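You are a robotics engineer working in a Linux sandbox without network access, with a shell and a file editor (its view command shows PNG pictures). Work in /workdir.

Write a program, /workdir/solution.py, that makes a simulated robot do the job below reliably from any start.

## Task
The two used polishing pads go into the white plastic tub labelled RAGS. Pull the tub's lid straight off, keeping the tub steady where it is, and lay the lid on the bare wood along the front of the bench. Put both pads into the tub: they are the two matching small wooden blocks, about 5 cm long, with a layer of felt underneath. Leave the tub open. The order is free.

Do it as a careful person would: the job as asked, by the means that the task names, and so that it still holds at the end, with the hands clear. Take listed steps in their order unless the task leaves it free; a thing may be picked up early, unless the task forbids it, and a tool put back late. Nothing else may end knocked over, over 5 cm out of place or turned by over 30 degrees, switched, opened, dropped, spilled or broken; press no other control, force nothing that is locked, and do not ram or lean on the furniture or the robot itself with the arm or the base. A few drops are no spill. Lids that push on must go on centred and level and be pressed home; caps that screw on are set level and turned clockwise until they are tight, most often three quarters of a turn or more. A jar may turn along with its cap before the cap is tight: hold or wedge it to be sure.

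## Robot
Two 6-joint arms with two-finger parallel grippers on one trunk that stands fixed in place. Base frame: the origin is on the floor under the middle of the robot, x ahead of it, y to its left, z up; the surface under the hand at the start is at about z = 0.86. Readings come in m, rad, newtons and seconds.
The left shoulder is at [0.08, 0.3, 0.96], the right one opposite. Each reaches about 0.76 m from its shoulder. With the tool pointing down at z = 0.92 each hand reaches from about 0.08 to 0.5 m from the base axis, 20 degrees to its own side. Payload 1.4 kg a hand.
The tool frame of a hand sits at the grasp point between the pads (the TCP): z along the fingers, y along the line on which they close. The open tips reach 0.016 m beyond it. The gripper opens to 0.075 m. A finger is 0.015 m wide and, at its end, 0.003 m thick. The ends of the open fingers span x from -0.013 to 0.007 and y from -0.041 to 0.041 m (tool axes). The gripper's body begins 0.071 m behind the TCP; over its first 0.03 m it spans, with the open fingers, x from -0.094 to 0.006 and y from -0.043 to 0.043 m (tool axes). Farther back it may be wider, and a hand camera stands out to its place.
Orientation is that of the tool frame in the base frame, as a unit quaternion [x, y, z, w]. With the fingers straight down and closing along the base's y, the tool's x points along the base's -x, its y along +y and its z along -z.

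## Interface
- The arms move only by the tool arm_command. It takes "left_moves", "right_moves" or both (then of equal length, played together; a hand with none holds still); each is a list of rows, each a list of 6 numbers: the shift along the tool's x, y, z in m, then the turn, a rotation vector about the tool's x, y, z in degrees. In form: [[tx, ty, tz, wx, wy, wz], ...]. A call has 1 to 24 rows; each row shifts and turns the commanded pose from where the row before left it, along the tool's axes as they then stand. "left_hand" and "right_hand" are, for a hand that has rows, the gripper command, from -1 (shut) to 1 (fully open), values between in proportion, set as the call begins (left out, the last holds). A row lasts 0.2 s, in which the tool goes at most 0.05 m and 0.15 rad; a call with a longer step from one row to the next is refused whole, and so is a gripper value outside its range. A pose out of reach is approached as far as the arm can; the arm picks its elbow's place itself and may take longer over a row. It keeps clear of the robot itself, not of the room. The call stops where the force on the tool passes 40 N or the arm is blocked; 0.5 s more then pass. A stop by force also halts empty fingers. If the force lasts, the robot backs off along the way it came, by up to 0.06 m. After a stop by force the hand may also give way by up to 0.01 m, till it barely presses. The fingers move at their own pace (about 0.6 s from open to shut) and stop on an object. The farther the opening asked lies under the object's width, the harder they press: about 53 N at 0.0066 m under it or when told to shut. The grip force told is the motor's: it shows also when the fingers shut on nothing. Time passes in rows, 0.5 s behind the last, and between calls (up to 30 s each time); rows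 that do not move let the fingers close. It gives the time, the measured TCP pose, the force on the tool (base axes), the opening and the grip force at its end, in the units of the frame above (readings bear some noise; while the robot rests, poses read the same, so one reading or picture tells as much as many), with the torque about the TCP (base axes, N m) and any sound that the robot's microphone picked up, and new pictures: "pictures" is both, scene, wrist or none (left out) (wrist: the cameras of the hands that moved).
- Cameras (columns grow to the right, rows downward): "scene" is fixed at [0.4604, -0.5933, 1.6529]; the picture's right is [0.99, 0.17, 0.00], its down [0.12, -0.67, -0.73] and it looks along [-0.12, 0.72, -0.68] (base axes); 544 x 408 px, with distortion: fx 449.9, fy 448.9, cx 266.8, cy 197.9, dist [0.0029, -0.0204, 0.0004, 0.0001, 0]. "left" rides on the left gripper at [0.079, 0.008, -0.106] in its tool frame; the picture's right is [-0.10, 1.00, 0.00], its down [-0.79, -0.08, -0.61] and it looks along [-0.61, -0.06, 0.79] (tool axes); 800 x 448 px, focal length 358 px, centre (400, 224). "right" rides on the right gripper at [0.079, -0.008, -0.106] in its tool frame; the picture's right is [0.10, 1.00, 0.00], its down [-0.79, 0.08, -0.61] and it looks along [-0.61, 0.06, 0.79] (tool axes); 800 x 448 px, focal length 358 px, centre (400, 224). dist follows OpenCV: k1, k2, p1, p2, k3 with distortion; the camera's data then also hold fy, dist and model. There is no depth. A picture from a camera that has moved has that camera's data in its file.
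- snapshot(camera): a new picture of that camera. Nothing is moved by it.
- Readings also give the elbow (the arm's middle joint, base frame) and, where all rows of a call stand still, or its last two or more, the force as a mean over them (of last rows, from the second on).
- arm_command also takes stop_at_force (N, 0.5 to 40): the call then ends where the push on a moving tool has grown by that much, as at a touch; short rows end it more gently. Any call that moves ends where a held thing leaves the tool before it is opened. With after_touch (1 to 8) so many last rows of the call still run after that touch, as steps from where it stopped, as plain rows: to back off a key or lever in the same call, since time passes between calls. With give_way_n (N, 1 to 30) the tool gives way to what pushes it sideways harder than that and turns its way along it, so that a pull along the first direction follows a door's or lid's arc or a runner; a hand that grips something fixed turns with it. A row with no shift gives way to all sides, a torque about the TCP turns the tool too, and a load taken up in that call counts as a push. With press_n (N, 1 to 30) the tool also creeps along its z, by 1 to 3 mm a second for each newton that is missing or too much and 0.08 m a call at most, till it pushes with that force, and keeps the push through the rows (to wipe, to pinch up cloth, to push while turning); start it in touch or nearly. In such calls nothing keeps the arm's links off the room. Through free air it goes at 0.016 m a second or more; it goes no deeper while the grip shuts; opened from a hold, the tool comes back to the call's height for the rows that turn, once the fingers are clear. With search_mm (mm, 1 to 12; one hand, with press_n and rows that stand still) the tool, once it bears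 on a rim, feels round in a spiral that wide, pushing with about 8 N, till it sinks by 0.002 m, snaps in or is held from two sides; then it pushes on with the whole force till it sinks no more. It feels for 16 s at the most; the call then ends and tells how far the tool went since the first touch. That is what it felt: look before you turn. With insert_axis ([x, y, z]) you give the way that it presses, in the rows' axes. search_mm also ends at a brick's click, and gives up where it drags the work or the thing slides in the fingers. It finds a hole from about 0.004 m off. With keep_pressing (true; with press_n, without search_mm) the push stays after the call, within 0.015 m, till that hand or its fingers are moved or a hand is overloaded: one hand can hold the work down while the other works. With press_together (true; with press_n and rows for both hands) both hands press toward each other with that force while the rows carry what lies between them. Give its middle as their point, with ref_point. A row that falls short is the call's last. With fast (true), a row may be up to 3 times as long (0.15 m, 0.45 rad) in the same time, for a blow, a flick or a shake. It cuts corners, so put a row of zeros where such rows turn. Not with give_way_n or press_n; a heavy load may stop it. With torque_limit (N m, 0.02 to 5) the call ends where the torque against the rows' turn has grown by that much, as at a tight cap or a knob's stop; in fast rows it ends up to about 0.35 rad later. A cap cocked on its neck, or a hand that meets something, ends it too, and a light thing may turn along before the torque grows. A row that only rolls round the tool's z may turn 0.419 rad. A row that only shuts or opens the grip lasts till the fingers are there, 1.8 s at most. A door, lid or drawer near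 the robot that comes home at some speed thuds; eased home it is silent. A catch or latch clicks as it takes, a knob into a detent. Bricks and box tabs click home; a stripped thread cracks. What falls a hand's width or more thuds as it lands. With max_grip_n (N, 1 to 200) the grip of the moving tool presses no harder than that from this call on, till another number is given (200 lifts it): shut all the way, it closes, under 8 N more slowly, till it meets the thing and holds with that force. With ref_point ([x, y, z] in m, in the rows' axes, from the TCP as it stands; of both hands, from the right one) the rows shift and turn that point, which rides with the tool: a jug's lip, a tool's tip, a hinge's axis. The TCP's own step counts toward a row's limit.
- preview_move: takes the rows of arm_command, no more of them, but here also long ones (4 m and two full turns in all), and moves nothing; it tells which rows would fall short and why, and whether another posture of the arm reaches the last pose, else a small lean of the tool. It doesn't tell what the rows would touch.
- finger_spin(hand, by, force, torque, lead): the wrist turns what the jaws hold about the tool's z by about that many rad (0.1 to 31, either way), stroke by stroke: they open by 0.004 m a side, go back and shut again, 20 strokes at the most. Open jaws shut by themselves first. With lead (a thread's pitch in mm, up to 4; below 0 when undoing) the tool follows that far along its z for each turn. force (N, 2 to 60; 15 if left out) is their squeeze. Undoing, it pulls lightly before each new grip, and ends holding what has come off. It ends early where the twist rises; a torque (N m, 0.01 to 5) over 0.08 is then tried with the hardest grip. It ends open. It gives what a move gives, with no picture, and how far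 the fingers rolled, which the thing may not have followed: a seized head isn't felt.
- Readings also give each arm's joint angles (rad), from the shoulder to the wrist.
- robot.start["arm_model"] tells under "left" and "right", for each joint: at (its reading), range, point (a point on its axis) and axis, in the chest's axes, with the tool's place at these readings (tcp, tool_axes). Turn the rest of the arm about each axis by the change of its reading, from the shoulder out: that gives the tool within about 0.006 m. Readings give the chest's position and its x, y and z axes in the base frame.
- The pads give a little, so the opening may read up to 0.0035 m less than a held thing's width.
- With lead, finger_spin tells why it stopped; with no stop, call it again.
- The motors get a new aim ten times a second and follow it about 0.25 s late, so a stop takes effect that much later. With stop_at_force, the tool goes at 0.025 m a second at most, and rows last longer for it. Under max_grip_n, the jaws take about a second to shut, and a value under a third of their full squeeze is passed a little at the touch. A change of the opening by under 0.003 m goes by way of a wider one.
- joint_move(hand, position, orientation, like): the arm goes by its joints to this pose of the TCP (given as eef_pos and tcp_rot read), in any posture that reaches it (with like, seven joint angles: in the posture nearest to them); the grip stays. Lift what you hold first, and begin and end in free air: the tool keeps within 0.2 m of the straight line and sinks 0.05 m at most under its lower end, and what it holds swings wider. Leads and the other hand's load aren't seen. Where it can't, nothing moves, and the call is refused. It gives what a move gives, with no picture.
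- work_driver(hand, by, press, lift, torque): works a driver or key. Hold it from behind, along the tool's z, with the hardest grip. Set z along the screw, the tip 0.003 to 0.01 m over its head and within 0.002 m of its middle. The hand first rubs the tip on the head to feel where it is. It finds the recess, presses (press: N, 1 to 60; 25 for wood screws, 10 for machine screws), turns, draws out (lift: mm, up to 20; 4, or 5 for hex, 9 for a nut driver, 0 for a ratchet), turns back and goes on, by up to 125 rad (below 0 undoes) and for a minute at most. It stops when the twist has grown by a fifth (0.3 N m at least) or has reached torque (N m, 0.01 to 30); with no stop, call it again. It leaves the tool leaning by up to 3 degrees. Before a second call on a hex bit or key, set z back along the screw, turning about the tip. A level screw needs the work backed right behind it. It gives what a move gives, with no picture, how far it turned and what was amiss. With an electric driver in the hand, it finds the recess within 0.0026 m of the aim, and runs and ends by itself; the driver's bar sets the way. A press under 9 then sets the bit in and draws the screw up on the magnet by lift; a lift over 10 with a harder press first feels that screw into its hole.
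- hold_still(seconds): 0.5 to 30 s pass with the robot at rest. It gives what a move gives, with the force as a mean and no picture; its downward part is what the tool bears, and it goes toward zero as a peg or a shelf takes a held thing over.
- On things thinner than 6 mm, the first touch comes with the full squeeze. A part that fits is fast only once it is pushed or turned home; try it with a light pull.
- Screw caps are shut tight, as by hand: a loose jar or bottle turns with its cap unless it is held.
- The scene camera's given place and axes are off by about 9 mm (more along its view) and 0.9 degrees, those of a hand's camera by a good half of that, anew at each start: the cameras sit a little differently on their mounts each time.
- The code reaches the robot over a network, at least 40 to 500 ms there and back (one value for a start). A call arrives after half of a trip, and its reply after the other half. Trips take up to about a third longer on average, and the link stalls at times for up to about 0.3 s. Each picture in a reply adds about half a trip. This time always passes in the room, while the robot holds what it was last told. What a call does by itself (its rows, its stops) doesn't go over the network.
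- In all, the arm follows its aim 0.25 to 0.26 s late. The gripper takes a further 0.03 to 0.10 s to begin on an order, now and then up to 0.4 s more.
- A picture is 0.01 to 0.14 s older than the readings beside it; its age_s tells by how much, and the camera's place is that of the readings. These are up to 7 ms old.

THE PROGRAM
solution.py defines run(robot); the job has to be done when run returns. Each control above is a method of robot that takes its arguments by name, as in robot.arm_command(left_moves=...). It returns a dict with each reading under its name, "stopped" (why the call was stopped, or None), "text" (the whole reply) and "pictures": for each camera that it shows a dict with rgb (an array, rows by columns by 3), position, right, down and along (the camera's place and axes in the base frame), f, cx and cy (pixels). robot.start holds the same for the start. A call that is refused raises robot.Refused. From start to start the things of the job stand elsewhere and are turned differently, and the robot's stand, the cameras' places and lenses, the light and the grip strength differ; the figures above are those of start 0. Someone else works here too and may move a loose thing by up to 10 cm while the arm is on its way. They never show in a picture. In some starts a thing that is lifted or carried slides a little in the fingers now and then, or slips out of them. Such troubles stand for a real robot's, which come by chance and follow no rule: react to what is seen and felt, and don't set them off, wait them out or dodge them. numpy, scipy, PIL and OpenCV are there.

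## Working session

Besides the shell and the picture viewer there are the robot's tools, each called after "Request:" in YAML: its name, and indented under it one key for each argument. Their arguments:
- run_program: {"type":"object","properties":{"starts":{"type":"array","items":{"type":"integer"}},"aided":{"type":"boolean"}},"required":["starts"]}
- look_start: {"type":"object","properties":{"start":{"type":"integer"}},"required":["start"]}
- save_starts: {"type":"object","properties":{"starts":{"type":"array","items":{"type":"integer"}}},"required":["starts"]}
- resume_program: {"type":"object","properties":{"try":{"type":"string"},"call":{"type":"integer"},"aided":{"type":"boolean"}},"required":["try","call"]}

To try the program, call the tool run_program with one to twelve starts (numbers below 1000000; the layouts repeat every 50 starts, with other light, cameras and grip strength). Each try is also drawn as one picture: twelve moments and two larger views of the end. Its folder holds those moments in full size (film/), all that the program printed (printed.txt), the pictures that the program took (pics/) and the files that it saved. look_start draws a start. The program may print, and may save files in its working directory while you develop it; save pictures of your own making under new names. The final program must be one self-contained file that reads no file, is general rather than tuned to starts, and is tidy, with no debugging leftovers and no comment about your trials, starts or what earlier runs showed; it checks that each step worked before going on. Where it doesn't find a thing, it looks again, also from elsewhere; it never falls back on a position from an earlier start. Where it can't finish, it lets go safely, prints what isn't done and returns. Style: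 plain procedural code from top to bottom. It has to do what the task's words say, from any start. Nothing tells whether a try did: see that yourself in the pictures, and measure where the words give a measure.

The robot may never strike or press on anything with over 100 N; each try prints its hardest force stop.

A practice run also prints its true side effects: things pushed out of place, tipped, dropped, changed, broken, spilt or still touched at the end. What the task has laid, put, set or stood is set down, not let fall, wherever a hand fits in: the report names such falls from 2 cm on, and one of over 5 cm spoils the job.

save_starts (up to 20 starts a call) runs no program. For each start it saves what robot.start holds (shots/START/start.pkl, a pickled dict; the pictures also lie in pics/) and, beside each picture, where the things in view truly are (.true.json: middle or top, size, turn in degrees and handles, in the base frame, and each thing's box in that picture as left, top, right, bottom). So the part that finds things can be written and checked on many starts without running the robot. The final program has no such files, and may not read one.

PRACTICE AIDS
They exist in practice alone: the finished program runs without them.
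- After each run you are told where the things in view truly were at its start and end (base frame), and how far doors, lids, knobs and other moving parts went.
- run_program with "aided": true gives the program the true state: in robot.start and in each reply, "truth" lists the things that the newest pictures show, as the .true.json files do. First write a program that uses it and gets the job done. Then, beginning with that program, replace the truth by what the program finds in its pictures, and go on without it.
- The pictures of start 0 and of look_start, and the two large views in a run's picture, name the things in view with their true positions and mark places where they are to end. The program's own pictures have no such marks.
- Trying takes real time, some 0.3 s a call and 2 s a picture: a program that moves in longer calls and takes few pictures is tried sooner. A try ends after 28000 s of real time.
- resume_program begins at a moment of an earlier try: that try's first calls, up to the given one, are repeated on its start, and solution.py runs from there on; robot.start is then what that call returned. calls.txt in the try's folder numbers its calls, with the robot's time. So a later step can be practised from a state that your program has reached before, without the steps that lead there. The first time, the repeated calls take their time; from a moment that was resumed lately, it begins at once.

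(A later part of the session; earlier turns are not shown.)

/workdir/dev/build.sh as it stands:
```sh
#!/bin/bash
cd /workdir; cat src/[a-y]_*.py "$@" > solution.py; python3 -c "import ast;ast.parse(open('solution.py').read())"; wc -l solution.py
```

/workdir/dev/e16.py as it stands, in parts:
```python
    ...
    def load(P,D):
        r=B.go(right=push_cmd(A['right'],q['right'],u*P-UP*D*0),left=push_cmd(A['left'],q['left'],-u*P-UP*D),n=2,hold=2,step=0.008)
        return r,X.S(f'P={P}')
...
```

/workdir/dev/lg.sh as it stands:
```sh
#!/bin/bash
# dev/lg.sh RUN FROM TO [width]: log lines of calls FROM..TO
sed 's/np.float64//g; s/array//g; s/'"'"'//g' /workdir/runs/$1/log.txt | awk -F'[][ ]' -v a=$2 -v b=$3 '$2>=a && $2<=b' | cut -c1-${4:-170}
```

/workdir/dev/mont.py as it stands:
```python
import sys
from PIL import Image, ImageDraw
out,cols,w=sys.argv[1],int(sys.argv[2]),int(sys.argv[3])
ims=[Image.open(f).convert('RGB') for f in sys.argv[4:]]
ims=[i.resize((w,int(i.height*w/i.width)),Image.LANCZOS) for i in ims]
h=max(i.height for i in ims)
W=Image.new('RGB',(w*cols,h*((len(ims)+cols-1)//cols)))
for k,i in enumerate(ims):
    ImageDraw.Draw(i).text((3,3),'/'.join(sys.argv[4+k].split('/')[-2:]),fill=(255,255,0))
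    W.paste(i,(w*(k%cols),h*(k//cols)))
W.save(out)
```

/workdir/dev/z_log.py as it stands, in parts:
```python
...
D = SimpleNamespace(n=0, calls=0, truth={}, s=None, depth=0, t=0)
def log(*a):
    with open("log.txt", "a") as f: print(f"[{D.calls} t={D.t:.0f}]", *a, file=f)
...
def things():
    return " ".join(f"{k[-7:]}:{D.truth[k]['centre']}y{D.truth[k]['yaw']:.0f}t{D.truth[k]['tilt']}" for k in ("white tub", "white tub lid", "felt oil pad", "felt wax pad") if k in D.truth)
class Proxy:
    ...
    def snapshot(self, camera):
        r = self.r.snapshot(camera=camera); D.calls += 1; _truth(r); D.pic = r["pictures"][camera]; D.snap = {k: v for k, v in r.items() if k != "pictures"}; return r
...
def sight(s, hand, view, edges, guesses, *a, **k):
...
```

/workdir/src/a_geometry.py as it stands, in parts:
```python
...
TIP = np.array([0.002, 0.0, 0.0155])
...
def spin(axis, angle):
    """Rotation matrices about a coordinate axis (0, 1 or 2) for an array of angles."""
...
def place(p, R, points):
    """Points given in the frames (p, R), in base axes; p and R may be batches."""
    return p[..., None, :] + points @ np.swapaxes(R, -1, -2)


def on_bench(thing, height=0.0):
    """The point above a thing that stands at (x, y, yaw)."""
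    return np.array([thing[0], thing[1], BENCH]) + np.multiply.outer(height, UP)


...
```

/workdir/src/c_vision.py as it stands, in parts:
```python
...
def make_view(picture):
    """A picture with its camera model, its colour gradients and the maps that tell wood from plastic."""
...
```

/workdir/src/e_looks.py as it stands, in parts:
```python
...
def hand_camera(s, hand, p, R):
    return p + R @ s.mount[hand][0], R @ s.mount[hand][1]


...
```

```bash
cd /workdir && dev/lg.sh 058_start57 50 160 235 | grep -v "settle\|release\|  grasp" 
```

```text
[51 t=97]   v09 sight right open_tub_edges score 0.51 h 0.189 at [0.545 0.123 1.566] vs truth [-1.  5.] -1deg dz -8.8 tilt 2.3 (0.6s)
[53 t=101]   after lift_lid ite tub:[0.546, 0.117, 0.935]y-89t0 tub lid:[0.543, 0.1, 1.05]y-88t1 oil pad:[0.556, -0.212, 0.874]y-128t0 wax pad:[0.402, -0.102, 0.874]y-49t0 w [0.0042, 0.0061]
[53 t=101] lay_lid
[54 t=106]   lay at [ 0.517 -0.36   0.   ] strip 0.517
[56 t=111]    ! None thud
[56 t=111]   ! INJECTED DROP lid 10 20 [ 0.582 -0.188  1.107]
[58 t=114]   ! dropped ite tub:[0.546, 0.117, 0.935]y-89t0 tub lid:[0.574, -0.081, 0.863]y86t0 oil pad:[0.556, -0.212, 0.874]y-128t0 wax pad:[0.402, -0.102, 0.874]y-49t0
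[58 t=114]   SETBACK in lay_lid the lid has slipped out of the right hand
[59 t=114]   after lay_lid ite tub:[0.546, 0.117, 0.935]y-89t0 tub lid:[0.574, -0.081, 0.863]y86t0 oil pad:[0.556, -0.212, 0.874]y-128t0 wax pad:[0.402, -0.102, 0.874]y-49t0 w [0.0042, 0.0]
[59 t=114] look_for_tub
[61 t=120]   v10 search shut_tub_edges [0.55, 0.5, 0.36] [0.558 0.115 1.571]
[61 t=120]   v10 search open_tub_edges [0.61, 0.41, 0.3] [0.555 0.119 1.63 ]
[61 t=120] look_over_bench
[61 t=120]   v10 search lid_edges [0.73, 0.37, 0.36] [ 0.583 -0.082  1.506]
[63 t=125]   v11 sight right open_tub_edges score 0.58 h 0.223 at [0.544 0.122 1.615] vs truth [-2.  5.] 2deg dz -2.9 tilt 1.6 (1.6s)
[63 t=125]   v11 pads 1: 0.48[13. -3.  1.] 0.29[14.  3. -7.] 0.23FALSE[0.48 0.19 1.54] 0.21[28.  2. 77.]
[65 t=130]   v12 sight right open_tub_edges score 0.56 h 0.222 at [0.544 0.119 1.616] vs truth [-2.  2.] 2deg dz -0.5 tilt 1.8 (1.5s)
[65 t=130]   v12 pads 2: 0.44[12. -4.  1.] 0.37[13. -1.  4.] 0.26[19.  2.  8.] 0.24[19.  3.  1.]
[65 t=130] pick_pad
[68 t=140]   v13 pads 2: 0.42[10.  4. -0.] 0.30FALSE[ 0.35 -0.07  1.55] 0.24[-44.   5. -42.] 0.21FALSE[ 0.36 -0.12  1.55]
[68 t=140]   v13 sight left pad_edges score 0.45 h 0.100 at [ 0.418 -0.105  2.277] vs truth [16. -3.] -1deg dz 16.7 tilt 2.1 (0.2s)
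[70 t=143]   v14 sight left pad_edges score 0.40 h 0.061 at [ 0.408 -0.097  2.276] vs truth [6. 5.] -1deg dz 4.6 tilt 2.3 (0.2s)
[73 t=150]   grip left 0 -> 0.0314 51.6 true tcp [ 0.408 -0.097  0.886]
[74 t=152]   SETBACK in pick_pad the pad has slipped out of the left hand
[75 t=152]   after pick_pad ite tub:[0.546, 0.117, 0.935]y-89t0 tub lid:[0.574, -0.081, 0.863]y86t0 oil pad:[0.556, -0.212, 0.874]y-128t0 wax pad:[0.391, -0.095, 0.874]y-45t0 w [0.0, 0.004]
[75 t=152] look_for_tub
[76 t=153]    ! stopped in row 1 (left hand): the held thing left the tool; the commanded pose is now the measured one None
[76 t=153]   SETBACK in look_for_tub stopped in row 1 (left hand): the held thing left the tool; the commanded pose is now the measured one
[76 t=153] look_for_tub
[78 t=160]   rebase left None
[79 t=160]   v15 search open_tub_edges [0.62, 0.41, 0.3] [0.555 0.119 1.629]
[79 t=160] look_over_bench
[81 t=164]   v16 sight right open_tub_edges score 0.57 h 0.216 at [0.545 0.122 1.614] vs truth [-1.  5.] 2deg dz -2.9 tilt 1.6 (1.6s)
[81 t=164]   v16 pads 2: 0.48[12. -3.  1.] 0.34[16.  3. -3.] 0.31[13.  3. -7.] 0.26[11. -5. -7.]
[81 t=164] pick_pad
[84 t=175]   v17 pads 1: 0.42[ 8.  7. -2.] 0.27FALSE[ 0.33 -0.16  1.54] 0.21FALSE[ 0.33 -0.09  1.68] 0.17FALSE[ 0.34 -0.08  0.25]
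[84 t=175]   v17 sight left pad_edges score 0.44 h 0.085 at [ 0.398 -0.089  2.343] vs truth [7. 6.] -1deg dz 1.9 tilt 3.8 (0.2s)
[86 t=178]   v18 sight left pad_edges score 0.45 h 0.069 at [ 0.398 -0.086  2.361] vs truth [7. 9.] 0deg dz -1.4 tilt 5.7 (0.2s)
[89 t=185]   grip left 0 -> 0.0314 50.4 true tcp [ 0.399 -0.086  0.889]
[90 t=187]   SETBACK in pick_pad the pad has slipped out of the left hand
[91 t=187]   after pick_pad ite tub:[0.546, 0.117, 0.935]y-89t0 tub lid:[0.574, -0.081, 0.863]y86t0 oil pad:[0.556, -0.212, 0.874]y-128t0 wax pad:[0.321, -0.436, 0.105]y-4t37 w [0.0, 0.004]
[91 t=187] look_for_tub
[92 t=188]    ! stopped in row 1 (left hand): the held thing left the tool; the commanded pose is now the measured one thud
[92 t=188]   SETBACK in look_for_tub stopped in row 1 (left hand): the held thing left the tool; the commanded pose is now the measured one
[92 t=188] look_for_tub
[94 t=194]   rebase left None
[95 t=194]   v19 search open_tub_edges [0.62, 0.41, 0.34] [0.555 0.119 1.63 ]
[95 t=194] look_over_bench
[97 t=198]   v20 sight right open_tub_edges score 0.57 h 0.217 at [0.545 0.122 1.623] vs truth [-1.  5.] 2deg dz -2.1 tilt 1.5 (1.7s)
[97 t=198]   v20 pads 1: 0.36[15.  3. -4.] 0.33[13.  2. 11.] 0.24FALSE[0.48 0.19 1.61] 0.18FALSE[0.59 0.01 3.08]
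[99 t=204]   v21 sight right open_tub_edges score 0.56 h 0.223 at [0.544 0.119 1.614] vs truth [-2.  2.] 1deg dz -0.3 tilt 1.7 (1.4s)
[99 t=204]   v21 pads 1: 0.34[18.  2. -0.] 0.30[21.  2. -1.] 0.28[18.  3. 10.] 0.27FALSE[0.61 0.02 1.61]
[102 t=212]   v22 sight left open_tub_edges score 0.51 h 0.220 at [0.563 0.129 1.635] vs truth [17. 12.] 3deg dz -0.6 tilt 4.9 (1.7s)
[102 t=212]   v22 pads 0: 0.28[ 11.  -9. -12.] 0.23FALSE[0.66 0.27 1.21] 0.22FALSE[0.68 0.33 3.09] 0.17FALSE[0.67 0.29 2.57]
[104 t=218]   v23 sight left open_tub_edges score 0.51 h 0.220 at [0.562 0.115 1.638] vs truth [16. -2.] 3deg dz -0.4 tilt 5.4 (1.6s)
[104 t=218]   v23 pads 0: 0.26FALSE[0.67 0.45 3.1 ] 0.24FALSE[0.67 0.47 2.45] 0.24FALSE[0.68 0.28 1.95] 0.22FALSE[0.65 0.48 0.98]
[105 t=223]   v23 pads 1: 0.43[11. -0.  4.] 0.37FALSE[0.68 0.27 1.52] 0.33FALSE[0.66 0.47 1.6 ] 0.24FALSE[0.67 0.29 2.24]
[105 t=223] pick_pad
[107 t=227]   v24 pads 1: 0.35[4. 8. 2.] 0.34[ 2.  3. -2.] 0.20[-15.  12. -55.] 0.13FALSE[ 0.5  -0.22  1.67]
[107 t=227]   v24 sight right pad_edges score 0.37 h 0.088 at [ 0.558 -0.208  0.936] vs truth [2. 4.] 2deg dz 1.9 tilt 1.3 (0.2s)
[109 t=230]   v25 sight right pad_edges score 0.44 h 0.073 at [ 0.558 -0.207  0.93 ] vs truth [2. 5.] 1deg dz 3.6 tilt 2.4 (0.2s)
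[113 t=238]   grip right 0 -> 0.0314 50.6 true tcp [ 0.557 -0.208  0.883]
[115 t=240]   after pick_pad ite tub:[0.546, 0.117, 0.935]y-89t0 tub lid:[0.574, -0.081, 0.863]y86t0 oil pad:[0.541, -0.222, 0.903]y-128t4 wax pad:[0.305, -0.59, 0.014]y157t0 w [0.004, 0.031]
[115 t=240] stow_pad
[117 t=244]    ! None thud
[117 t=244]   ! INJECTED DROP pad 4 6 [ 0.538 -0.125  1.013]
[119 t=246]   ! dropped ite tub:[0.546, 0.117, 0.935]y-89t0 tub lid:[0.574, -0.081, 0.863]y86t0 oil pad:[0.579, -0.123, 0.883]y-71t90 wax pad:[0.305, -0.59, 0.014]y157t0
[119 t=246]   SETBACK in stow_pad the pad has slipped out of the right hand
[120 t=246]   after stow_pad ite tub:[0.546, 0.117, 0.935]y-89t0 tub lid:[0.574, -0.081, 0.863]y86t0 oil pad:[0.579, -0.123, 0.883]y-71t90 wax pad:[0.305, -0.59, 0.014]y157t0 w [0.004, 0.0]
[120 t=246] look_for_tub
[122 t=251]   v26 search open_tub_edges [0.61, 0.4, 0.33] [0.555 0.119 1.63 ]
[122 t=251] look_over_bench
[124 t=255]   v27 sight right open_tub_edges score 0.56 h 0.213 at [0.545 0.121 1.627] vs truth [-1.  4.] 2deg dz -1.5 tilt 1.6 (1.7s)
[124 t=255]   v27 pads 0: 0.29[32. -4. 80.] 0.26FALSE[0.58 0.02 1.42] 0.25FALSE[0.48 0.19 1.61] 0.19FALSE[0.4  0.17 1.61]
[126 t=261]   v28 sight right open_tub_edges score 0.56 h 0.218 at [0.545 0.119 1.618] vs truth [-1.  2.] 2deg dz -1.1 tilt 1.8 (1.4s)
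[126 t=261]   v28 pads 1: 0.43[24.  7. -1.] 0.25FALSE[0.61 0.02 1.6 ] 0.21FALSE[ 0.66 -0.12  2.66] 0.21[29. -5. 51.]
[129 t=269]   v29 sight left open_tub_edges score 0.52 h 0.219 at [0.564 0.129 1.625] vs truth [18. 12.] 2deg dz -0.5 tilt 4.7 (1.7s)
[129 t=269]   v29 pads 1: 0.38[ 33. -16.  -0.] 0.27[ 27. -10. -58.] 0.24FALSE[0.7  0.3  3.08] 0.22FALSE[0.66 0.26 2.67]
[131 t=275]   v30 sight left open_tub_edges score 0.51 h 0.224 at [0.562 0.116 1.617] vs truth [16. -1.] 2deg dz 2.4 tilt 5.4 (1.8s)
[131 t=275]   v30 pads 0: 0.24FALSE[0.67 0.48 2.46] 0.22FALSE[0.66 0.48 0.98] 0.21FALSE[0.67 0.28 2.25] 0.21FALSE[0.67 0.46 2.94]
[132 t=280]   v30 pads 1: 0.53[12.  4. -1.] 0.38FALSE[0.68 0.27 1.52] 0.34FALSE[0.66 0.47 1.6 ] 0.33FALSE[0.67 0.48 1.66]
[132 t=280] pick_pad
[134 t=284]   v31 pads 1: 0.39[19. 12.  6.] 0.16FALSE[ 0.58 -0.17  1.6 ] 0.16FALSE[ 0.62 -0.16  0.89] 0.14[22. -4. 56.]
[134 t=284]   v31 sight right pad_edges score 0.43 h 0.071 at [ 0.58  -0.121  1.972] vs truth [1. 2.] 4deg dz -11.8 tilt 2.6 (0.2s)
[136 t=287]   v32 sight right pad_edges score 0.41 h 0.070 at [ 0.583 -0.123  1.958] vs truth [4. 0.] 3deg dz -10.9 tilt 2.4 (0.2s)
[139 t=294]   grip right 0 -> 0.0515 51.0 true tcp [ 0.581 -0.122  0.886]
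[141 t=295]   after pick_pad ite tub:[0.546, 0.117, 0.935]y-89t0 tub lid:[0.574, -0.081, 0.863]y86t0 oil pad:[0.565, -0.131, 0.918]y-69t89 wax pad:[0.305, -0.59, 0.014]y157t0 w [0.004, 0.0515]
[141 t=295] stow_pad
[143 t=299]    ! None thud, thud
[143 t=299]   ! INJECTED DROP pad 3 6 [ 0.514 -0.08   1.012]
[145 t=301]   ! dropped ite tub:[0.546, 0.117, 0.935]y-89t0 tub lid:[0.578, -0.081, 0.863]y87t0 oil pad:[0.048, -0.201, 0.06]y-70t0 wax pad:[0.305, -0.59, 0.014]y157t0
[145 t=301]   SETBACK in stow_pad the pad has slipped out of the right hand
[146 t=301]   after stow_pad ite tub:[0.546, 0.117, 0.935]y-89t0 tub lid:[0.578, -0.081, 0.863]y87t0 oil pad:[0.048, -0.201, 0.06]y-70t0 wax pad:[0.305, -0.59, 0.014]y157t0 w [0.004, 0.0]
[146 t=301] look_for_tub
[148 t=306]   v33 search open_tub_edges [0.61, 0.36, 0.32] [0.555 0.119 1.631]
[148 t=306] look_over_bench
[150 t=311]   v34 sight right open_tub_edges score 0.58 h 0.224 at [0.545 0.121 1.623] vs truth [-1.  4.] 2deg dz -2.2 tilt 1.7 (1.6s)
[150 t=311]   v34 pads 0: 0.25FALSE[0.48 0.19 1.61] 0.23FALSE[0.58 0.01 1.41] 0.17FALSE[0.56 0.   0.  ] 0.17FALSE[0.38 0.18 1.61]
[152 t=316]   v35 sight right open_tub_edges score 0.57 h 0.220 at [0.544 0.12  1.602] vs truth [-2.  3.] 1deg dz -0.7 tilt 1.9 (1.5s)
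[152 t=316]   v35 pads 0: 0.21FALSE[ 0.61 -0.72  1.72] 0.20FALSE[ 0.67 -0.65  0.57] 0.18FALSE[0.6  0.01 1.61] 0.16FALSE[ 0.68 -0.55  0.64]
[155 t=324]   v36 sight left open_tub_edges score 0.54 h 0.217 at [0.563 0.129 1.619] vs truth [17. 12.] 2deg dz -0.5 tilt 4.7 (1.7s)
[155 t=324]   v36 pads 0: 0.20FALSE[0.68 0.34 3.09] 0.19FALSE[0.7  0.3  0.47] 0.19FALSE[0.67 0.27 0.9 ] 0.18FALSE[0.66 0.34 2.77]
[157 t=330]   v37 sight left open_tub_edges score 0.51 h 0.223 at [0.562 0.116 1.62 ] vs truth [16. -1.] 2deg dz 1.3 tilt 5.4 (1.8s)
[157 t=330]   v37 pads 0: 0.28FALSE[0.67 0.47 1.41] 0.27FALSE[0.67 0.46 3.1 ] 0.23FALSE[0.7  0.28 2.45] 0.22FALSE[0.67 0.28 2.09]
[158 t=335]   v37 pads 0: 0.36FALSE[0.68 0.46 0.05] 0.32FALSE[0.69 0.27 1.67] 0.30FALSE[0.66 0.48 1.6 ] 0.28FALSE[0.66 0.48 1.73]
[158 t=335] end ite tub:[0.546, 0.117, 0.935]y-89t0 tub lid:[0.578, -0.081, 0.863]y87t0 oil pad:[0.048, -0.201, 0.06]y-70t0 wax pad:[0.305, -0.59, 0.014]y157t0
```

View /workdir/runs/058_start57/film.png

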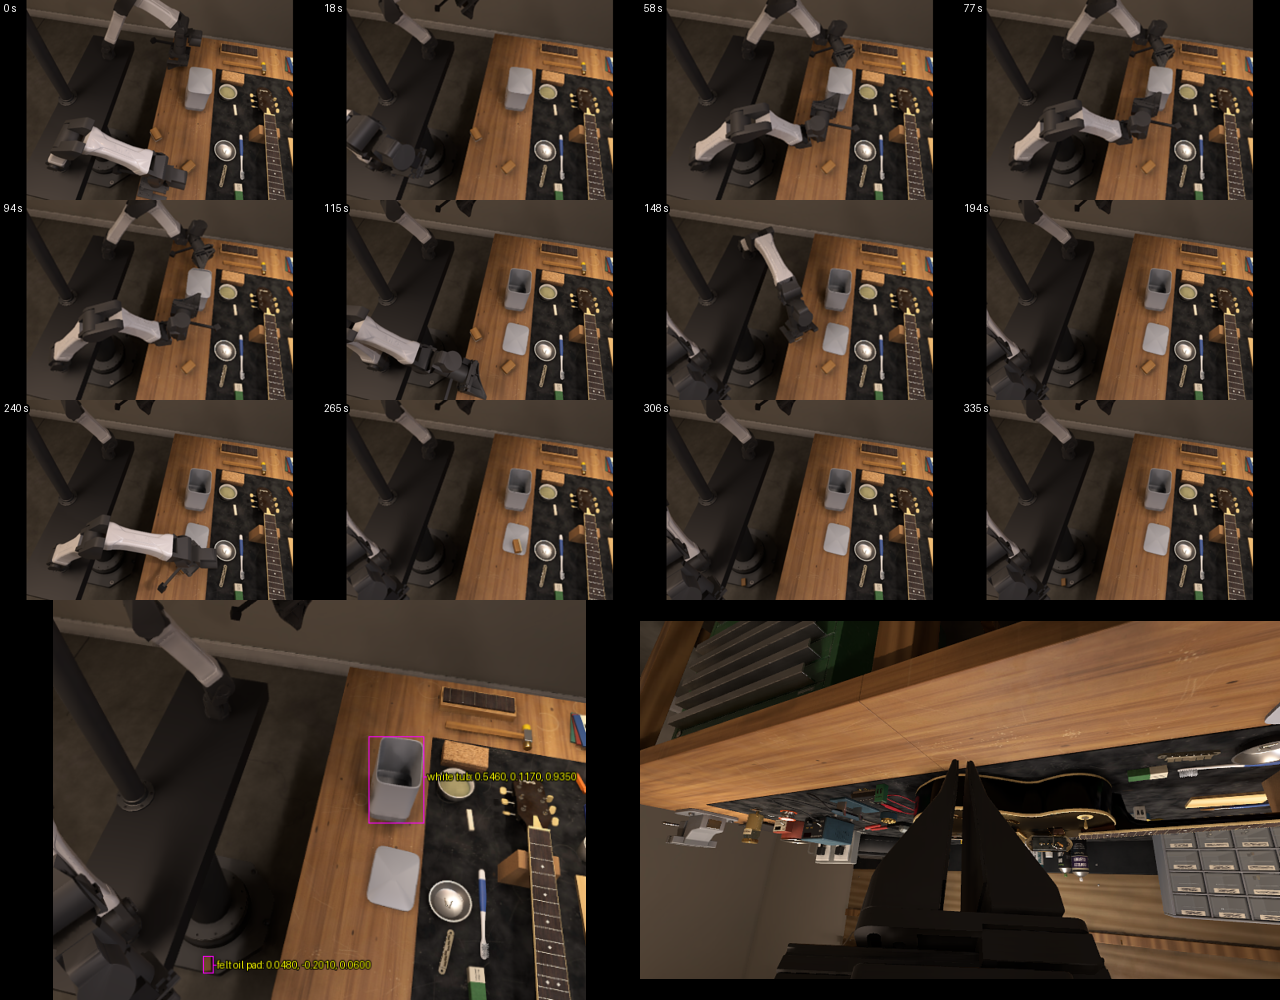

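```bash
cd /workdir && dev/lg.sh 058_start57 65 75 200 | grep -v "release\|pads"; dev/lg.sh 058_start57 84 91 200 | grep -v "release\|pads"; awk '($1>=70 && $1<=74 || $1>=87 && $1<=90) && $3=="left"' runs/058_start57/moves.txt | cut -d' ' -f1-5,18-40; python3 dev/mont.py m.png 2 640 runs/058_start57/v14.png runs/058_start57/v18.png runs/058_start57/film/06_148s.png; grep -h "grip .* 0 -> 0.0[35]" runs/05[0-7]*/log.txt | awk '{print $NF}' | tr -d ']' | sort | tr '\n' ' '
```

```text
[65 t=130]   v12 sight right open_tub_edges score 0.56 h 0.222 at [0.544 0.119 1.616] vs truth [-2.  2.] 2deg dz -0.5 tilt 1.8 (1.5s)
[65 t=130] pick_pad
[65 t=130]   grasp left cost 0.00 az 5.44 pitch 1.13 w 0.032
[65 t=130]   grasp right cost 0.00 az 5.44 pitch 1.13 w 0.032
[68 t=140]   v13 sight left pad_edges score 0.45 h 0.100 at [ 0.418 -0.105  2.277] vs truth [16. -3.] -1deg dz 16.7 tilt 2.1 (0.2s)
[68 t=140]   grasp left cost 0.00 az 5.42 pitch 1.13 w 0.032
[69 t=143]   settle 1 {left: ([ 1., -3.,  2.])}
[70 t=143]   v14 sight left pad_edges score 0.40 h 0.061 at [ 0.408 -0.097  2.276] vs truth [6. 5.] -1deg dz 4.6 tilt 2.3 (0.2s)
[70 t=143]   grasp left cost 0.00 az 5.42 pitch 1.13 w 0.032
[71 t=146]   settle 1 {left: ([-1.,  1., -2.])}
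[72 t=148]   settle 1 {left: ([-1., -1., -0.])}
[73 t=150]   grip left 0 -> 0.0314 51.6 true tcp [ 0.408 -0.097  0.886]
[74 t=152]   SETBACK in pick_pad the pad has slipped out of the left hand
[75 t=152]   after pick_pad ite tub:[0.546, 0.117, 0.935]y-89t0 tub lid:[0.574, -0.081, 0.863]y86t0 oil pad:[0.556, -0.212, 0.874]y-128t0 wax pad:[0.391, -0.095, 0.874]y-45t0 w [0.0, 0.004]
[75 t=152] look_for_tub
[84 t=175]   v17 sight left pad_edges score 0.44 h 0.085 at [ 0.398 -0.089  2.343] vs truth [7. 6.] -1deg dz 1.9 tilt 3.8 (0.2s)
[84 t=175]   grasp left cost 0.00 az 5.48 pitch 1.13 w 0.032
[85 t=178]   settle 1 {left: ([ 2., -1.,  1.])}
[86 t=178]   v18 sight left pad_edges score 0.45 h 0.069 at [ 0.398 -0.086  2.361] vs truth [7. 9.] 0deg dz -1.4 tilt 5.7 (0.2s)
[86 t=178]   grasp left cost 0.00 az 5.50 pitch 1.13 w 0.032
[87 t=181]   settle 1 {left: ([-0., -1., -0.])}
[88 t=183]   settle 1 {left: ([ 1., -1.,  3.])}
[89 t=185]   grip left 0 -> 0.0314 50.4 true tcp [ 0.399 -0.086  0.889]
[90 t=187]   SETBACK in pick_pad the pad has slipped out of the left hand
[91 t=187]   after pick_pad ite tub:[0.546, 0.117, 0.935]y-89t0 tub lid:[0.574, -0.081, 0.863]y86t0 oil pad:[0.556, -0.212, 0.874]y-128t0 wax pad:[0.321, -0.436, 0.105]y-4t37 w [0.0, 0.004]
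[91 t=187] look_for_tub
71 pick_pad left 2 1 -0.83845 0.73865 1.07894 0.88904 0.0403 0.02064 -0.8365 0.75166 1.07716 0.8928 0.04676 0.01678
72 pick_pad left 6 1 -0.83904 0.85728 1.0259 0.83778 0.03889 0.01184 -0.83915 0.84701 1.03017 0.84727 0.04447 0.01382
73 pick_pad left 1 3 -0.83904 0.85728 1.0259 0.83778 0.03889 0.01184 -0.83858 0.84596 1.03211 0.84067 0.04254 0.01553
74 pick_pad left 4 1 -0.83798 0.75155 1.00993 0.95952 0.03932 0.0128 -0.83645 0.769 1.01245 0.95758 0.04327 0.01811
87 pick_pad left 2 1 -0.83869 0.79688 0.96314 1.04438 0.01843 -0.07101 -0.84411 0.77977 0.98505 1.03158 0.01454 -0.06753
88 pick_pad left 5 1 -0.83567 0.87451 0.95133 0.96931 0.01697 -0.07401 -0.84066 0.85731 0.96291 0.97066 0.0117 -0.07191
89 pick_pad left 1 3 -0.83567 0.87451 0.95133 0.96931 0.01697 -0.07401 -0.83917 0.861 0.95547 0.97269 0.01575 -0.07115
90 pick_pad left 4 1 -0.83784 0.77704 0.92223 1.09585 0.01623 -0.07605 -0.83909 0.78996 0.94132 1.08526 0.01517 -0.07304
 0.879 0.881 0.881 0.882 0.883 0.883 0.883 0.883 0.883 0.883 0.884 0.884 0.884 0.884 0.884 0.884 0.884 0.884 0.885 0.885 0.885 0.885 0.885 0.885 0.885 0.885 0.885 0.885 0.886 0.886 0.886 0.886 0.886 0.886 0.886 0.886 0.886 0.886 0.887 0.887 0.889 
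```

View /workdir/m.png

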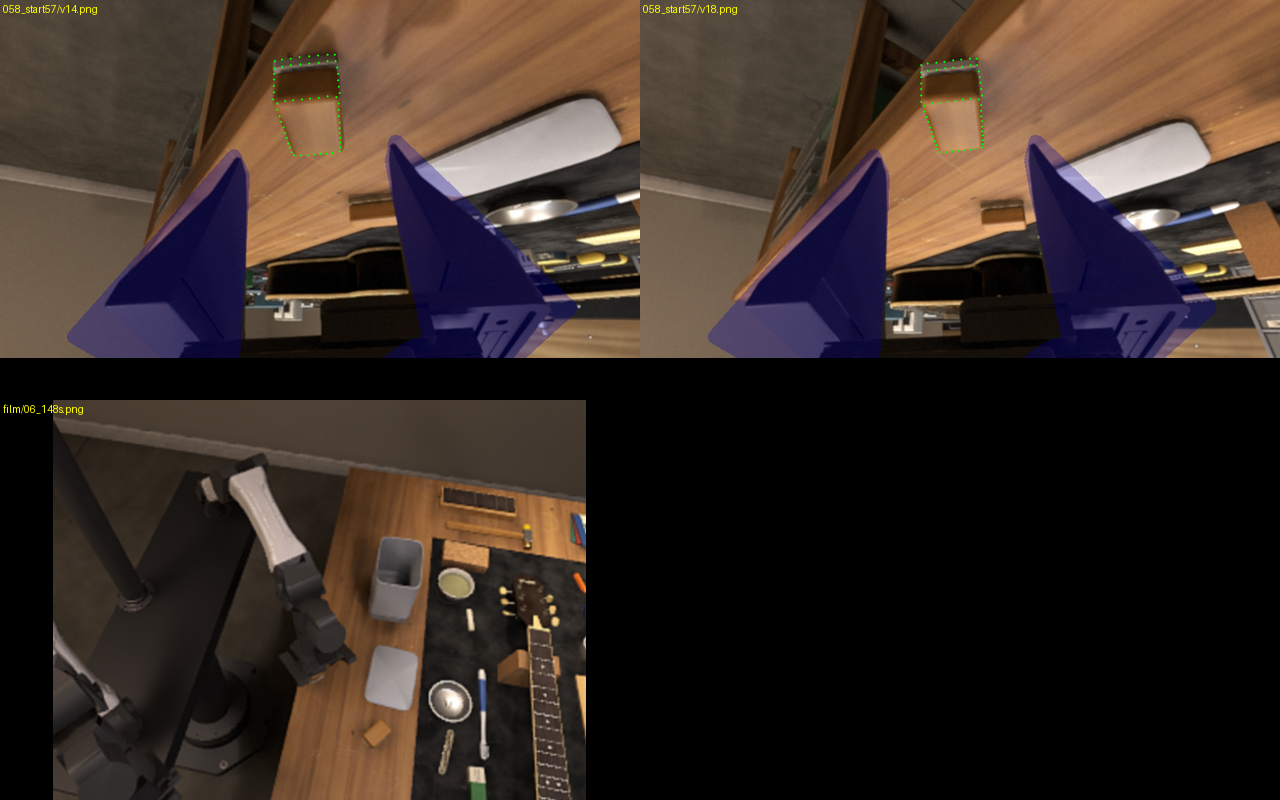

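```bash
cd /workdir && cat >> dev/z_log.py <<'E'
_take_hold = take_hold
def take_hold(s, hand, name, *a, **k):
    _take_hold(s, hand, name, *a, **k)
    if name == "pad" and AIDED:
        s.robot.snapshot(camera=hand); Image.fromarray(D.pic["rgb"]).save(f"g{D.calls}.png"); log("  held", things())
E
dev/build.sh dev/z_log.py
```

```text
1635 solution.py
```

Request:
run_program:
  starts: [57]
  aided: true

```text
start 57: the program ran to its end; ended at 246 s after 116 calls; force stops 0; side effects: none; picture: runs/059_start57/film.png
truly, at the start (base frame, m): white tub middle [0.546, 0.117, 0.935], turned -87.0 degrees; felt oil pad middle [0.556, -0.212, 0.874], turned -128.0 degrees; felt wax pad middle [0.402, -0.102, 0.874], turned -49.0 degrees; white tub lid middle [0.546, 0.117, 1.014], turned -87.0 degrees; guitar bridge middle [0.695, -0.215, 0.869], turned -10.0 degrees; sanding block middle [0.715, 0.27, 0.878], turned -2.0 degrees; oil dish middle [0.695, 0.18, 0.874], turned -90.0 degrees; steel screw dish middle [0.695, -0.115, 0.872], turned -90.0 degrees; green buffing compound bar middle [0.753, -0.268, 0.871], turned -84.0 degrees; practice fingerboard middle [0.745, 0.465, 0.875], turned -90.0 degrees; bone nut blank middle [0.735, 0.095, 0.866], turned -82.0 degrees; fret hammer middle [0.775, 0.375, 0.87], turned 0.0 degrees; old toothbrush middle [0.765, -0.12, 0.871], turned -88.0 degrees; D tuning key middle [0.799, 0.165, 0.905], turned to -0.0 degrees (shut 0.0, open 360.0); A tuning key middle [0.799, 0.13, 0.914], turned to -0.0 degrees (shut 0.0, open 360.0)
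truly, at the end (base frame, m): white tub middle [0.547, 0.117, 0.935], turned -88.0 degrees; bench front strip top [0.505, -0.65, 0.86], turned -90.0 degrees; felt oil pad middle [0.528, 0.127, 0.88], turned -100.0 degrees; felt wax pad middle [0.574, 0.13, 0.88], turned -83.0 degrees; white tub lid middle [0.52, -0.354, 0.863], turned -178.0 degrees
truly, parts that move: D tuning key turns from 0 (shut) to 360 (open) degrees: -0 at the start, -0 to -0 on the way, -0 at the end; A tuning key turns from 0 (shut) to 360 (open) degrees: -0 at the start, -0 to -0 on the way, -0 at the end; low E tuning key turns from 0 (shut) to 360 (open) degrees: -0 at the start, -0 to -0 on the way, -0 at the end; high E tuning key turns from 0 (shut) to 360 (open) degrees: 0 at the start, 0 to 0 on the way, 0 at the end; first new fret slides from 0 (shut) to 2 (open) mm: 0 at the start, 0 to 0 on the way, 0 at the end; G tuning key turns from 0 (shut) to 360 (open) degrees: 0 at the start, 0 to 0 on the way, 0 at the end; B tuning key turns from 0 (shut) to 360 (open) degrees: 0 at the start, 0 to 0 on the way, 0 at the end; pickup selector switch turns from -22 (shut) to 22 (open) degrees: -0 at the start, -0 to -0 on the way, -0 at the end
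```

```bash
cd /workdir && dev/lg.sh 059_start57 58 116 200 | grep "grasp\|pad_edges\|grip\|held\|after pick" | sed 's/ite tub.*oil pad/oil/'; python3 - <<'E'
from PIL import Image
import glob,pickle,numpy as np
fs=sorted(glob.glob('/workdir/runs/059_start57/g*.png'))
ims=[Image.open(f).crop((280,40,520,280)).resize((480,480),Image.LANCZOS) for f in fs]
for v in ('v14','v18'):
    d=pickle.load(open(f'/workdir/runs/058_start57/{v}.pkl','rb'))
    ims.append(Image.fromarray(d['pic']['rgb']).crop((310,50,470,210)).resize((480,480),Image.LANCZOS))
    ims.append(Image.open(f'/workdir/runs/058_start57/{v}.png').crop((310,50,470,210)).resize((480,480),Image.LANCZOS))
W=Image.new('RGB',(1440,960))
for i,m in enumerate(ims): W.paste(m,(480*(i//2),480*(i%2)))
W.save('/workdir/m.png')
E
```

```text
[66 t=134]   grasp left cost 0.00 az 5.43 pitch 1.13 w 0.032
[66 t=134]   grasp right cost 0.00 az 5.43 pitch 1.13 w 0.032
[69 t=144]   v12 sight left pad_edges score 0.47 h 0.083 at [ 0.409 -0.098  2.287] vs truth [7. 4.] 0deg dz 4.6 tilt 2.8 (0.2s)
[69 t=144]   grasp left cost 0.00 az 5.43 pitch 1.13 w 0.032
[71 t=147]   v13 sight left pad_edges score 0.42 h 0.075 at [ 0.409 -0.101  2.303] vs truth [7. 1.] 1deg dz 7.3 tilt 0.9 (0.2s)
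[71 t=147]   grasp left cost 0.00 az 5.44 pitch 1.13 w 0.032
[74 t=154]   grip left 0 -> 0.0312 51.0 true tcp [ 0.411 -0.103  0.886]
[75 t=154]   held oil:[0.556, -0.212, 0.874]y-128t0 wax pad:[0.402, -0.102, 0.874]y-49t0
[77 t=157]   after pick_pad oil:[0.556, -0.212, 0.874]y-128t0 wax pad:[0.388, -0.086, 0.908]y-49t2 w [0.0312, 0.0043]
[83 t=175]   grip left 0.044 -> 0.0442 0.0 true tcp [0.547 0.123 1.02 ]
[91 t=191]   grasp left cost 18.46 az 5.58 pitch 0.65 w 0.052
[91 t=191]   grasp right cost 0.00 az 0.98 pitch 1.13 w 0.032
[93 t=197]   v18 sight right pad_edges score 0.44 h 0.097 at [ 0.557 -0.207  0.907] vs truth [1. 5.] -0deg dz 7.4 tilt 2.8 (0.2s)
[93 t=197]   grasp right cost 0.00 az 0.91 pitch 1.13 w 0.032
[95 t=200]   v19 sight right pad_edges score 0.43 h 0.067 at [ 0.558 -0.207  0.922] vs truth [2. 5.] 1deg dz 2.9 tilt 2.8 (0.2s)
[95 t=200]   grasp right cost 0.00 az 0.92 pitch 1.13 w 0.032
[99 t=208]   grip right 0 -> 0.0312 50.7 true tcp [ 0.557 -0.207  0.886]
[100 t=208]   held oil:[0.555, -0.212, 0.874]y-128t0 wax pad:[0.569, 0.129, 0.88]y-92t90
[102 t=211]   after pick_pad oil:[0.541, -0.224, 0.919]y-128t1 wax pad:[0.569, 0.129, 0.88]y-92t90 w [0.0442, 0.0312]
[109 t=227]   grip right 0.044 -> 0.0442 0.1 true tcp [0.54  0.113 1.03 ]
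```

View /workdir/m.png

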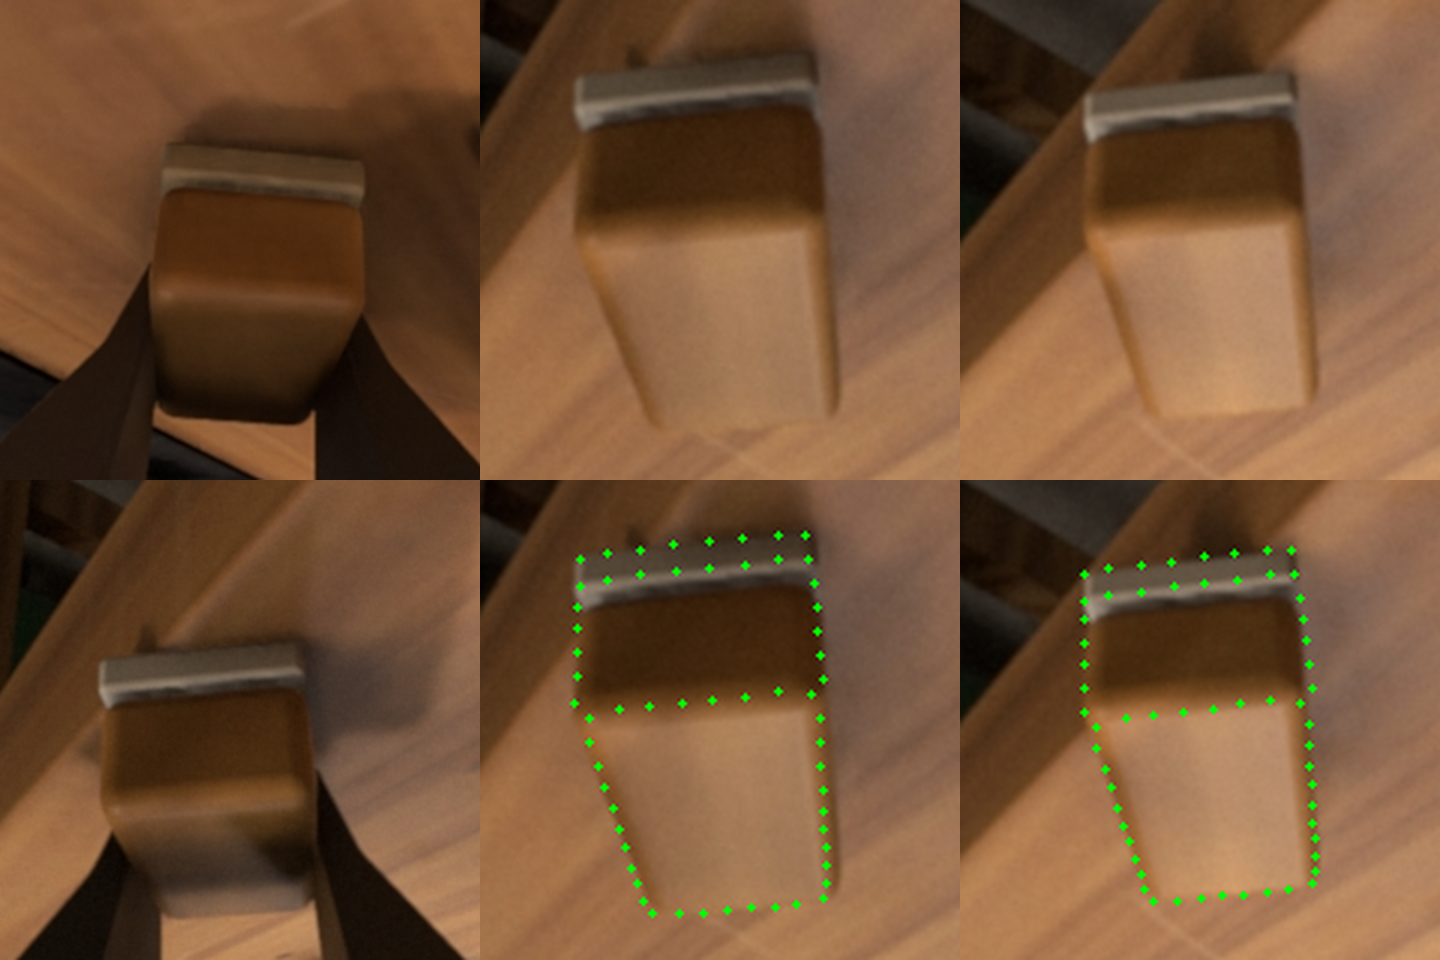

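```bash
cd /workdir && cat > dev/t54.py <<'E'
exec(open('/workdir/dev/off.py').read())
out=[];ims=[]
for f in sorted(glob.glob('runs/05[0-9]_*/v*.pkl')+glob.glob('runs/049_*/v*.pkl')):
    d=pickle.load(open(f,'rb'))
    if d['stage']!='stow_pad': continue
    s=SimpleNamespace(**d['s']);hand=d['camera'];load=s.load[hand]
    if not len(load): continue
    v=make_view(d['pic'])
    p,R=s.held.taken_at
    ends=place(p,R,load[:,:3]);mid=ends.mean(0);ax=ends[1]-ends[0]
    pad=np.r_[mid[:2],np.arctan2(ax[1],ax[0])]
    v.camera=hand_camera(s,hand,p,R)
    score,rel=sight(s,hand,v,pad_edges,[pad],0.012,np.linspace(-0.03,0.03,7))
    tip=rel[0]+rel[1]@TIP
    want=(p+R@TIP-on_bench(pad))@spin(2,pad[2])
    print(f[5:-4],hand[0],f"{score:.2f} tip",(tip*1000).round(),"believed",(want*1000).round(),f"pitch {np.degrees(np.arcsin(-rel[1][2,2])):.0f} vs {np.degrees(np.arcsin(-R[2,2])):.0f}")
E
python3 dev/t54.py
```

```text
049_start12/v14 l 0.41 tip [-0. -1. 12.] believed [-5. -0. 10.] pitch 52 vs 53
049_start12/v20 r 0.35 tip [-14.   1.  15.] believed [ 5. -1. 10.] pitch 54 vs 53
049_start13/v22 r 0.44 tip [ 2.  1. 14.] believed [ 6. -0.  9.] pitch 47 vs 46
049_start13/v27 l 0.48 tip [15. -0.  3.] believed [6. 0. 8.] pitch 45 vs 45
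049_start16/v18 r 0.44 tip [ 3.  2. 11.] believed [-3. -0. 11.] pitch 63 vs 65
049_start16/v24 r 0.36 tip [ 7. -1.  8.] believed [ 4. -1.  9.] pitch 56 vs 57
049_start17/v13 l 0.37 tip [-0. -3. 12.] believed [-0. -4. 12.] pitch 55 vs 56
049_start17/v22 l 0.33 tip [ 7. -1. 20.] believed [-4.  0. 11.] pitch 57 vs 57
049_start18/v18 r 0.50 tip [3. 0. 9.] believed [ 4. -0.  9.] pitch 62 vs 61
049_start18/v26 r 0.40 tip [ 8.  1. 12.] believed [ 2.  0. 10.] pitch 71 vs 73
049_start9/v14 l 0.42 tip [-10.   1.   6.] believed [-3. -0. 13.] pitch 64 vs 64
049_start9/v19 r 0.50 tip [6. 0. 9.] believed [ 3. -0. 11.] pitch 64 vs 65
050_start20/v14 r 0.49 tip [-11.   0.   5.] believed [-3. -0. 12.] pitch 65 vs 65
050_start20/v19 l 0.40 tip [-13.  -7.   6.] believed [-6. -1.  8.] pitch 41 vs 41
050_start21/v13 r 0.48 tip [ 4.  0. 14.] believed [ 3.  0. 10.] pitch 67 vs 65
050_start21/v18 r 0.35 tip [ 2. -2. 25.] believed [ 5. -1. 11.] pitch 46 vs 49
050_start22/v13 l 0.50 tip [-1. -6. 10.] believed [ 0. -5. 13.] pitch 48 vs 49
050_start22/v18 l 0.42 tip [-1. -0. 12.] believed [ 3.  0. 11.] pitch 66 vs 65
050_start23/v13 r 0.56 tip [-0. -7. 11.] believed [ 0. -4. 11.] pitch 63 vs 61
050_start23/v18 r 0.47 tip [6. 0. 7.] believed [ 3.  0. 11.] pitch 62 vs 65
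050_start24/v33 r 0.50 tip [ 2.  0. 11.] believed [3. 0. 9.] pitch 65 vs 65
050_start24/v39 r 0.42 tip [ 1. -1. 21.] believed [ 5. -1. 10.] pitch 49 vs 53
051_start19/v19 r 0.39 tip [ 3. -3.  6.] believed [ 6. -1.  6.] pitch 45 vs 45
051_start19/v24 r 0.46 tip [3. 0. 9.] believed [ 3. -0.  9.] pitch 68 vs 65
052_start25/v13 r 0.35 tip [4. 1. 8.] believed [ 3.  0. 11.] pitch 64 vs 65
052_start25/v19 r 0.39 tip [ 7. 27.  9.] believed [-0. -5. 13.] pitch 47 vs 48
052_start26/v13 r 0.47 tip [-3.  0. 11.] believed [ 3. -0. 10.] pitch 63 vs 65
052_start26/v18 r 0.35 tip [-3. -1.  8.] believed [-3. -0. 14.] pitch 66 vs 65
052_start27/v15 l 0.35 tip [-22.  -2.   7.] believed [-5. -1. 13.] pitch 49 vs 49
052_start27/v22 r 0.41 tip [ 7.  1. 12.] believed [4. 0. 9.] pitch 54 vs 57
052_start28/v18 r 0.47 tip [ 6.  1. 12.] believed [ 6. -0. 13.] pitch 46 vs 45
052_start28/v23 l 0.28 tip [-4. -6.  9.] believed [-4. -1. 12.] pitch 56 vs 57
052_start29/v40 l 0.46 tip [-6.  0. 12.] believed [-4. -0. 10.] pitch 62 vs 61
052_start29/v46 r 0.47 tip [-8. -0.  5.] believed [-3.  0.  9.] pitch 63 vs 65
054_start29/v13 l 0.50 tip [-7. -1. 11.] believed [-4. -0. 11.] pitch 62 vs 61
054_start29/v18 r 0.32 tip [-9. -1.  3.] believed [-3. -0. 10.] pitch 66 vs 65
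055_start26/v21 r 0.38 tip [ 4.  1. 13.] believed [ 3. -0. 12.] pitch 66 vs 65
055_start26/v26 r 0.37 tip [2. 1. 8.] believed [-3.  0.  9.] pitch 65 vs 65
056_start24/v13 r 0.43 tip [ 1. -2. 13.] believed [ 5. -1.  8.] pitch 54 vs 53
056_start24/v18 l 0.49 tip [-6. -0.  8.] believed [-5.  0.  8.] pitch 55 vs 53
056_start8/v23 r 0.40 tip [4. 0. 9.] believed [ 3. -0. 11.] pitch 65 vs 65
056_start8/v28 r 0.40 tip [-7. -0. 12.] believed [-3.  0.  9.] pitch 67 vs 65
057_start50/v14 l 0.32 tip [-5. -6.  7.] believed [ 6.  2. 11.] pitch 45 vs 45
057_start50/v19 l 0.45 tip [-4.  0.  6.] believed [-3. -0.  9.] pitch 65 vs 65
057_start51/v17 r 0.46 tip [-7. -1.  9.] believed [-3.  0. 10.] pitch 65 vs 65
057_start51/v22 r 0.47 tip [-1.  0. 10.] believed [3. 0. 9.] pitch 65 vs 65
057_start54/v18 l 0.41 tip [17. -5.  6.] believed [ 6. -1. 13.] pitch 45 vs 44
057_start54/v23 r 0.38 tip [ 4.  3. 11.] believed [-3. -0. 10.] pitch 64 vs 65
057_start63/v13 r 0.37 tip [ 9. -1. 18.] believed [ 6. -0. 11.] pitch 43 vs 45
057_start63/v18 l 0.38 tip [ 3. -1. -3.] believed [5. 0. 8.] pitch 54 vs 49
057_start64/v14 r 0.49 tip [13.  1.  3.] believed [ 3. -0. 11.] pitch 65 vs 65
057_start64/v20 r 0.37 tip [22.  1.  7.] believed [ 6.  0. 10.] pitch 45 vs 45
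057_start65/v13 r 0.42 tip [ 6.  0. 15.] believed [ 3. -0. 12.] pitch 71 vs 69
057_start65/v18 l 0.47 tip [-6. -1. 12.] believed [-4. -0. 11.] pitch 63 vs 61
059_start57/v14 l 0.34 tip [-14.   0.   7.] believed [-3. -0. 11.] pitch 65 vs 64
059_start57/v20 r 0.47 tip [6. 0. 8.] believed [ 3. -0. 11.] pitch 63 vs 65
```

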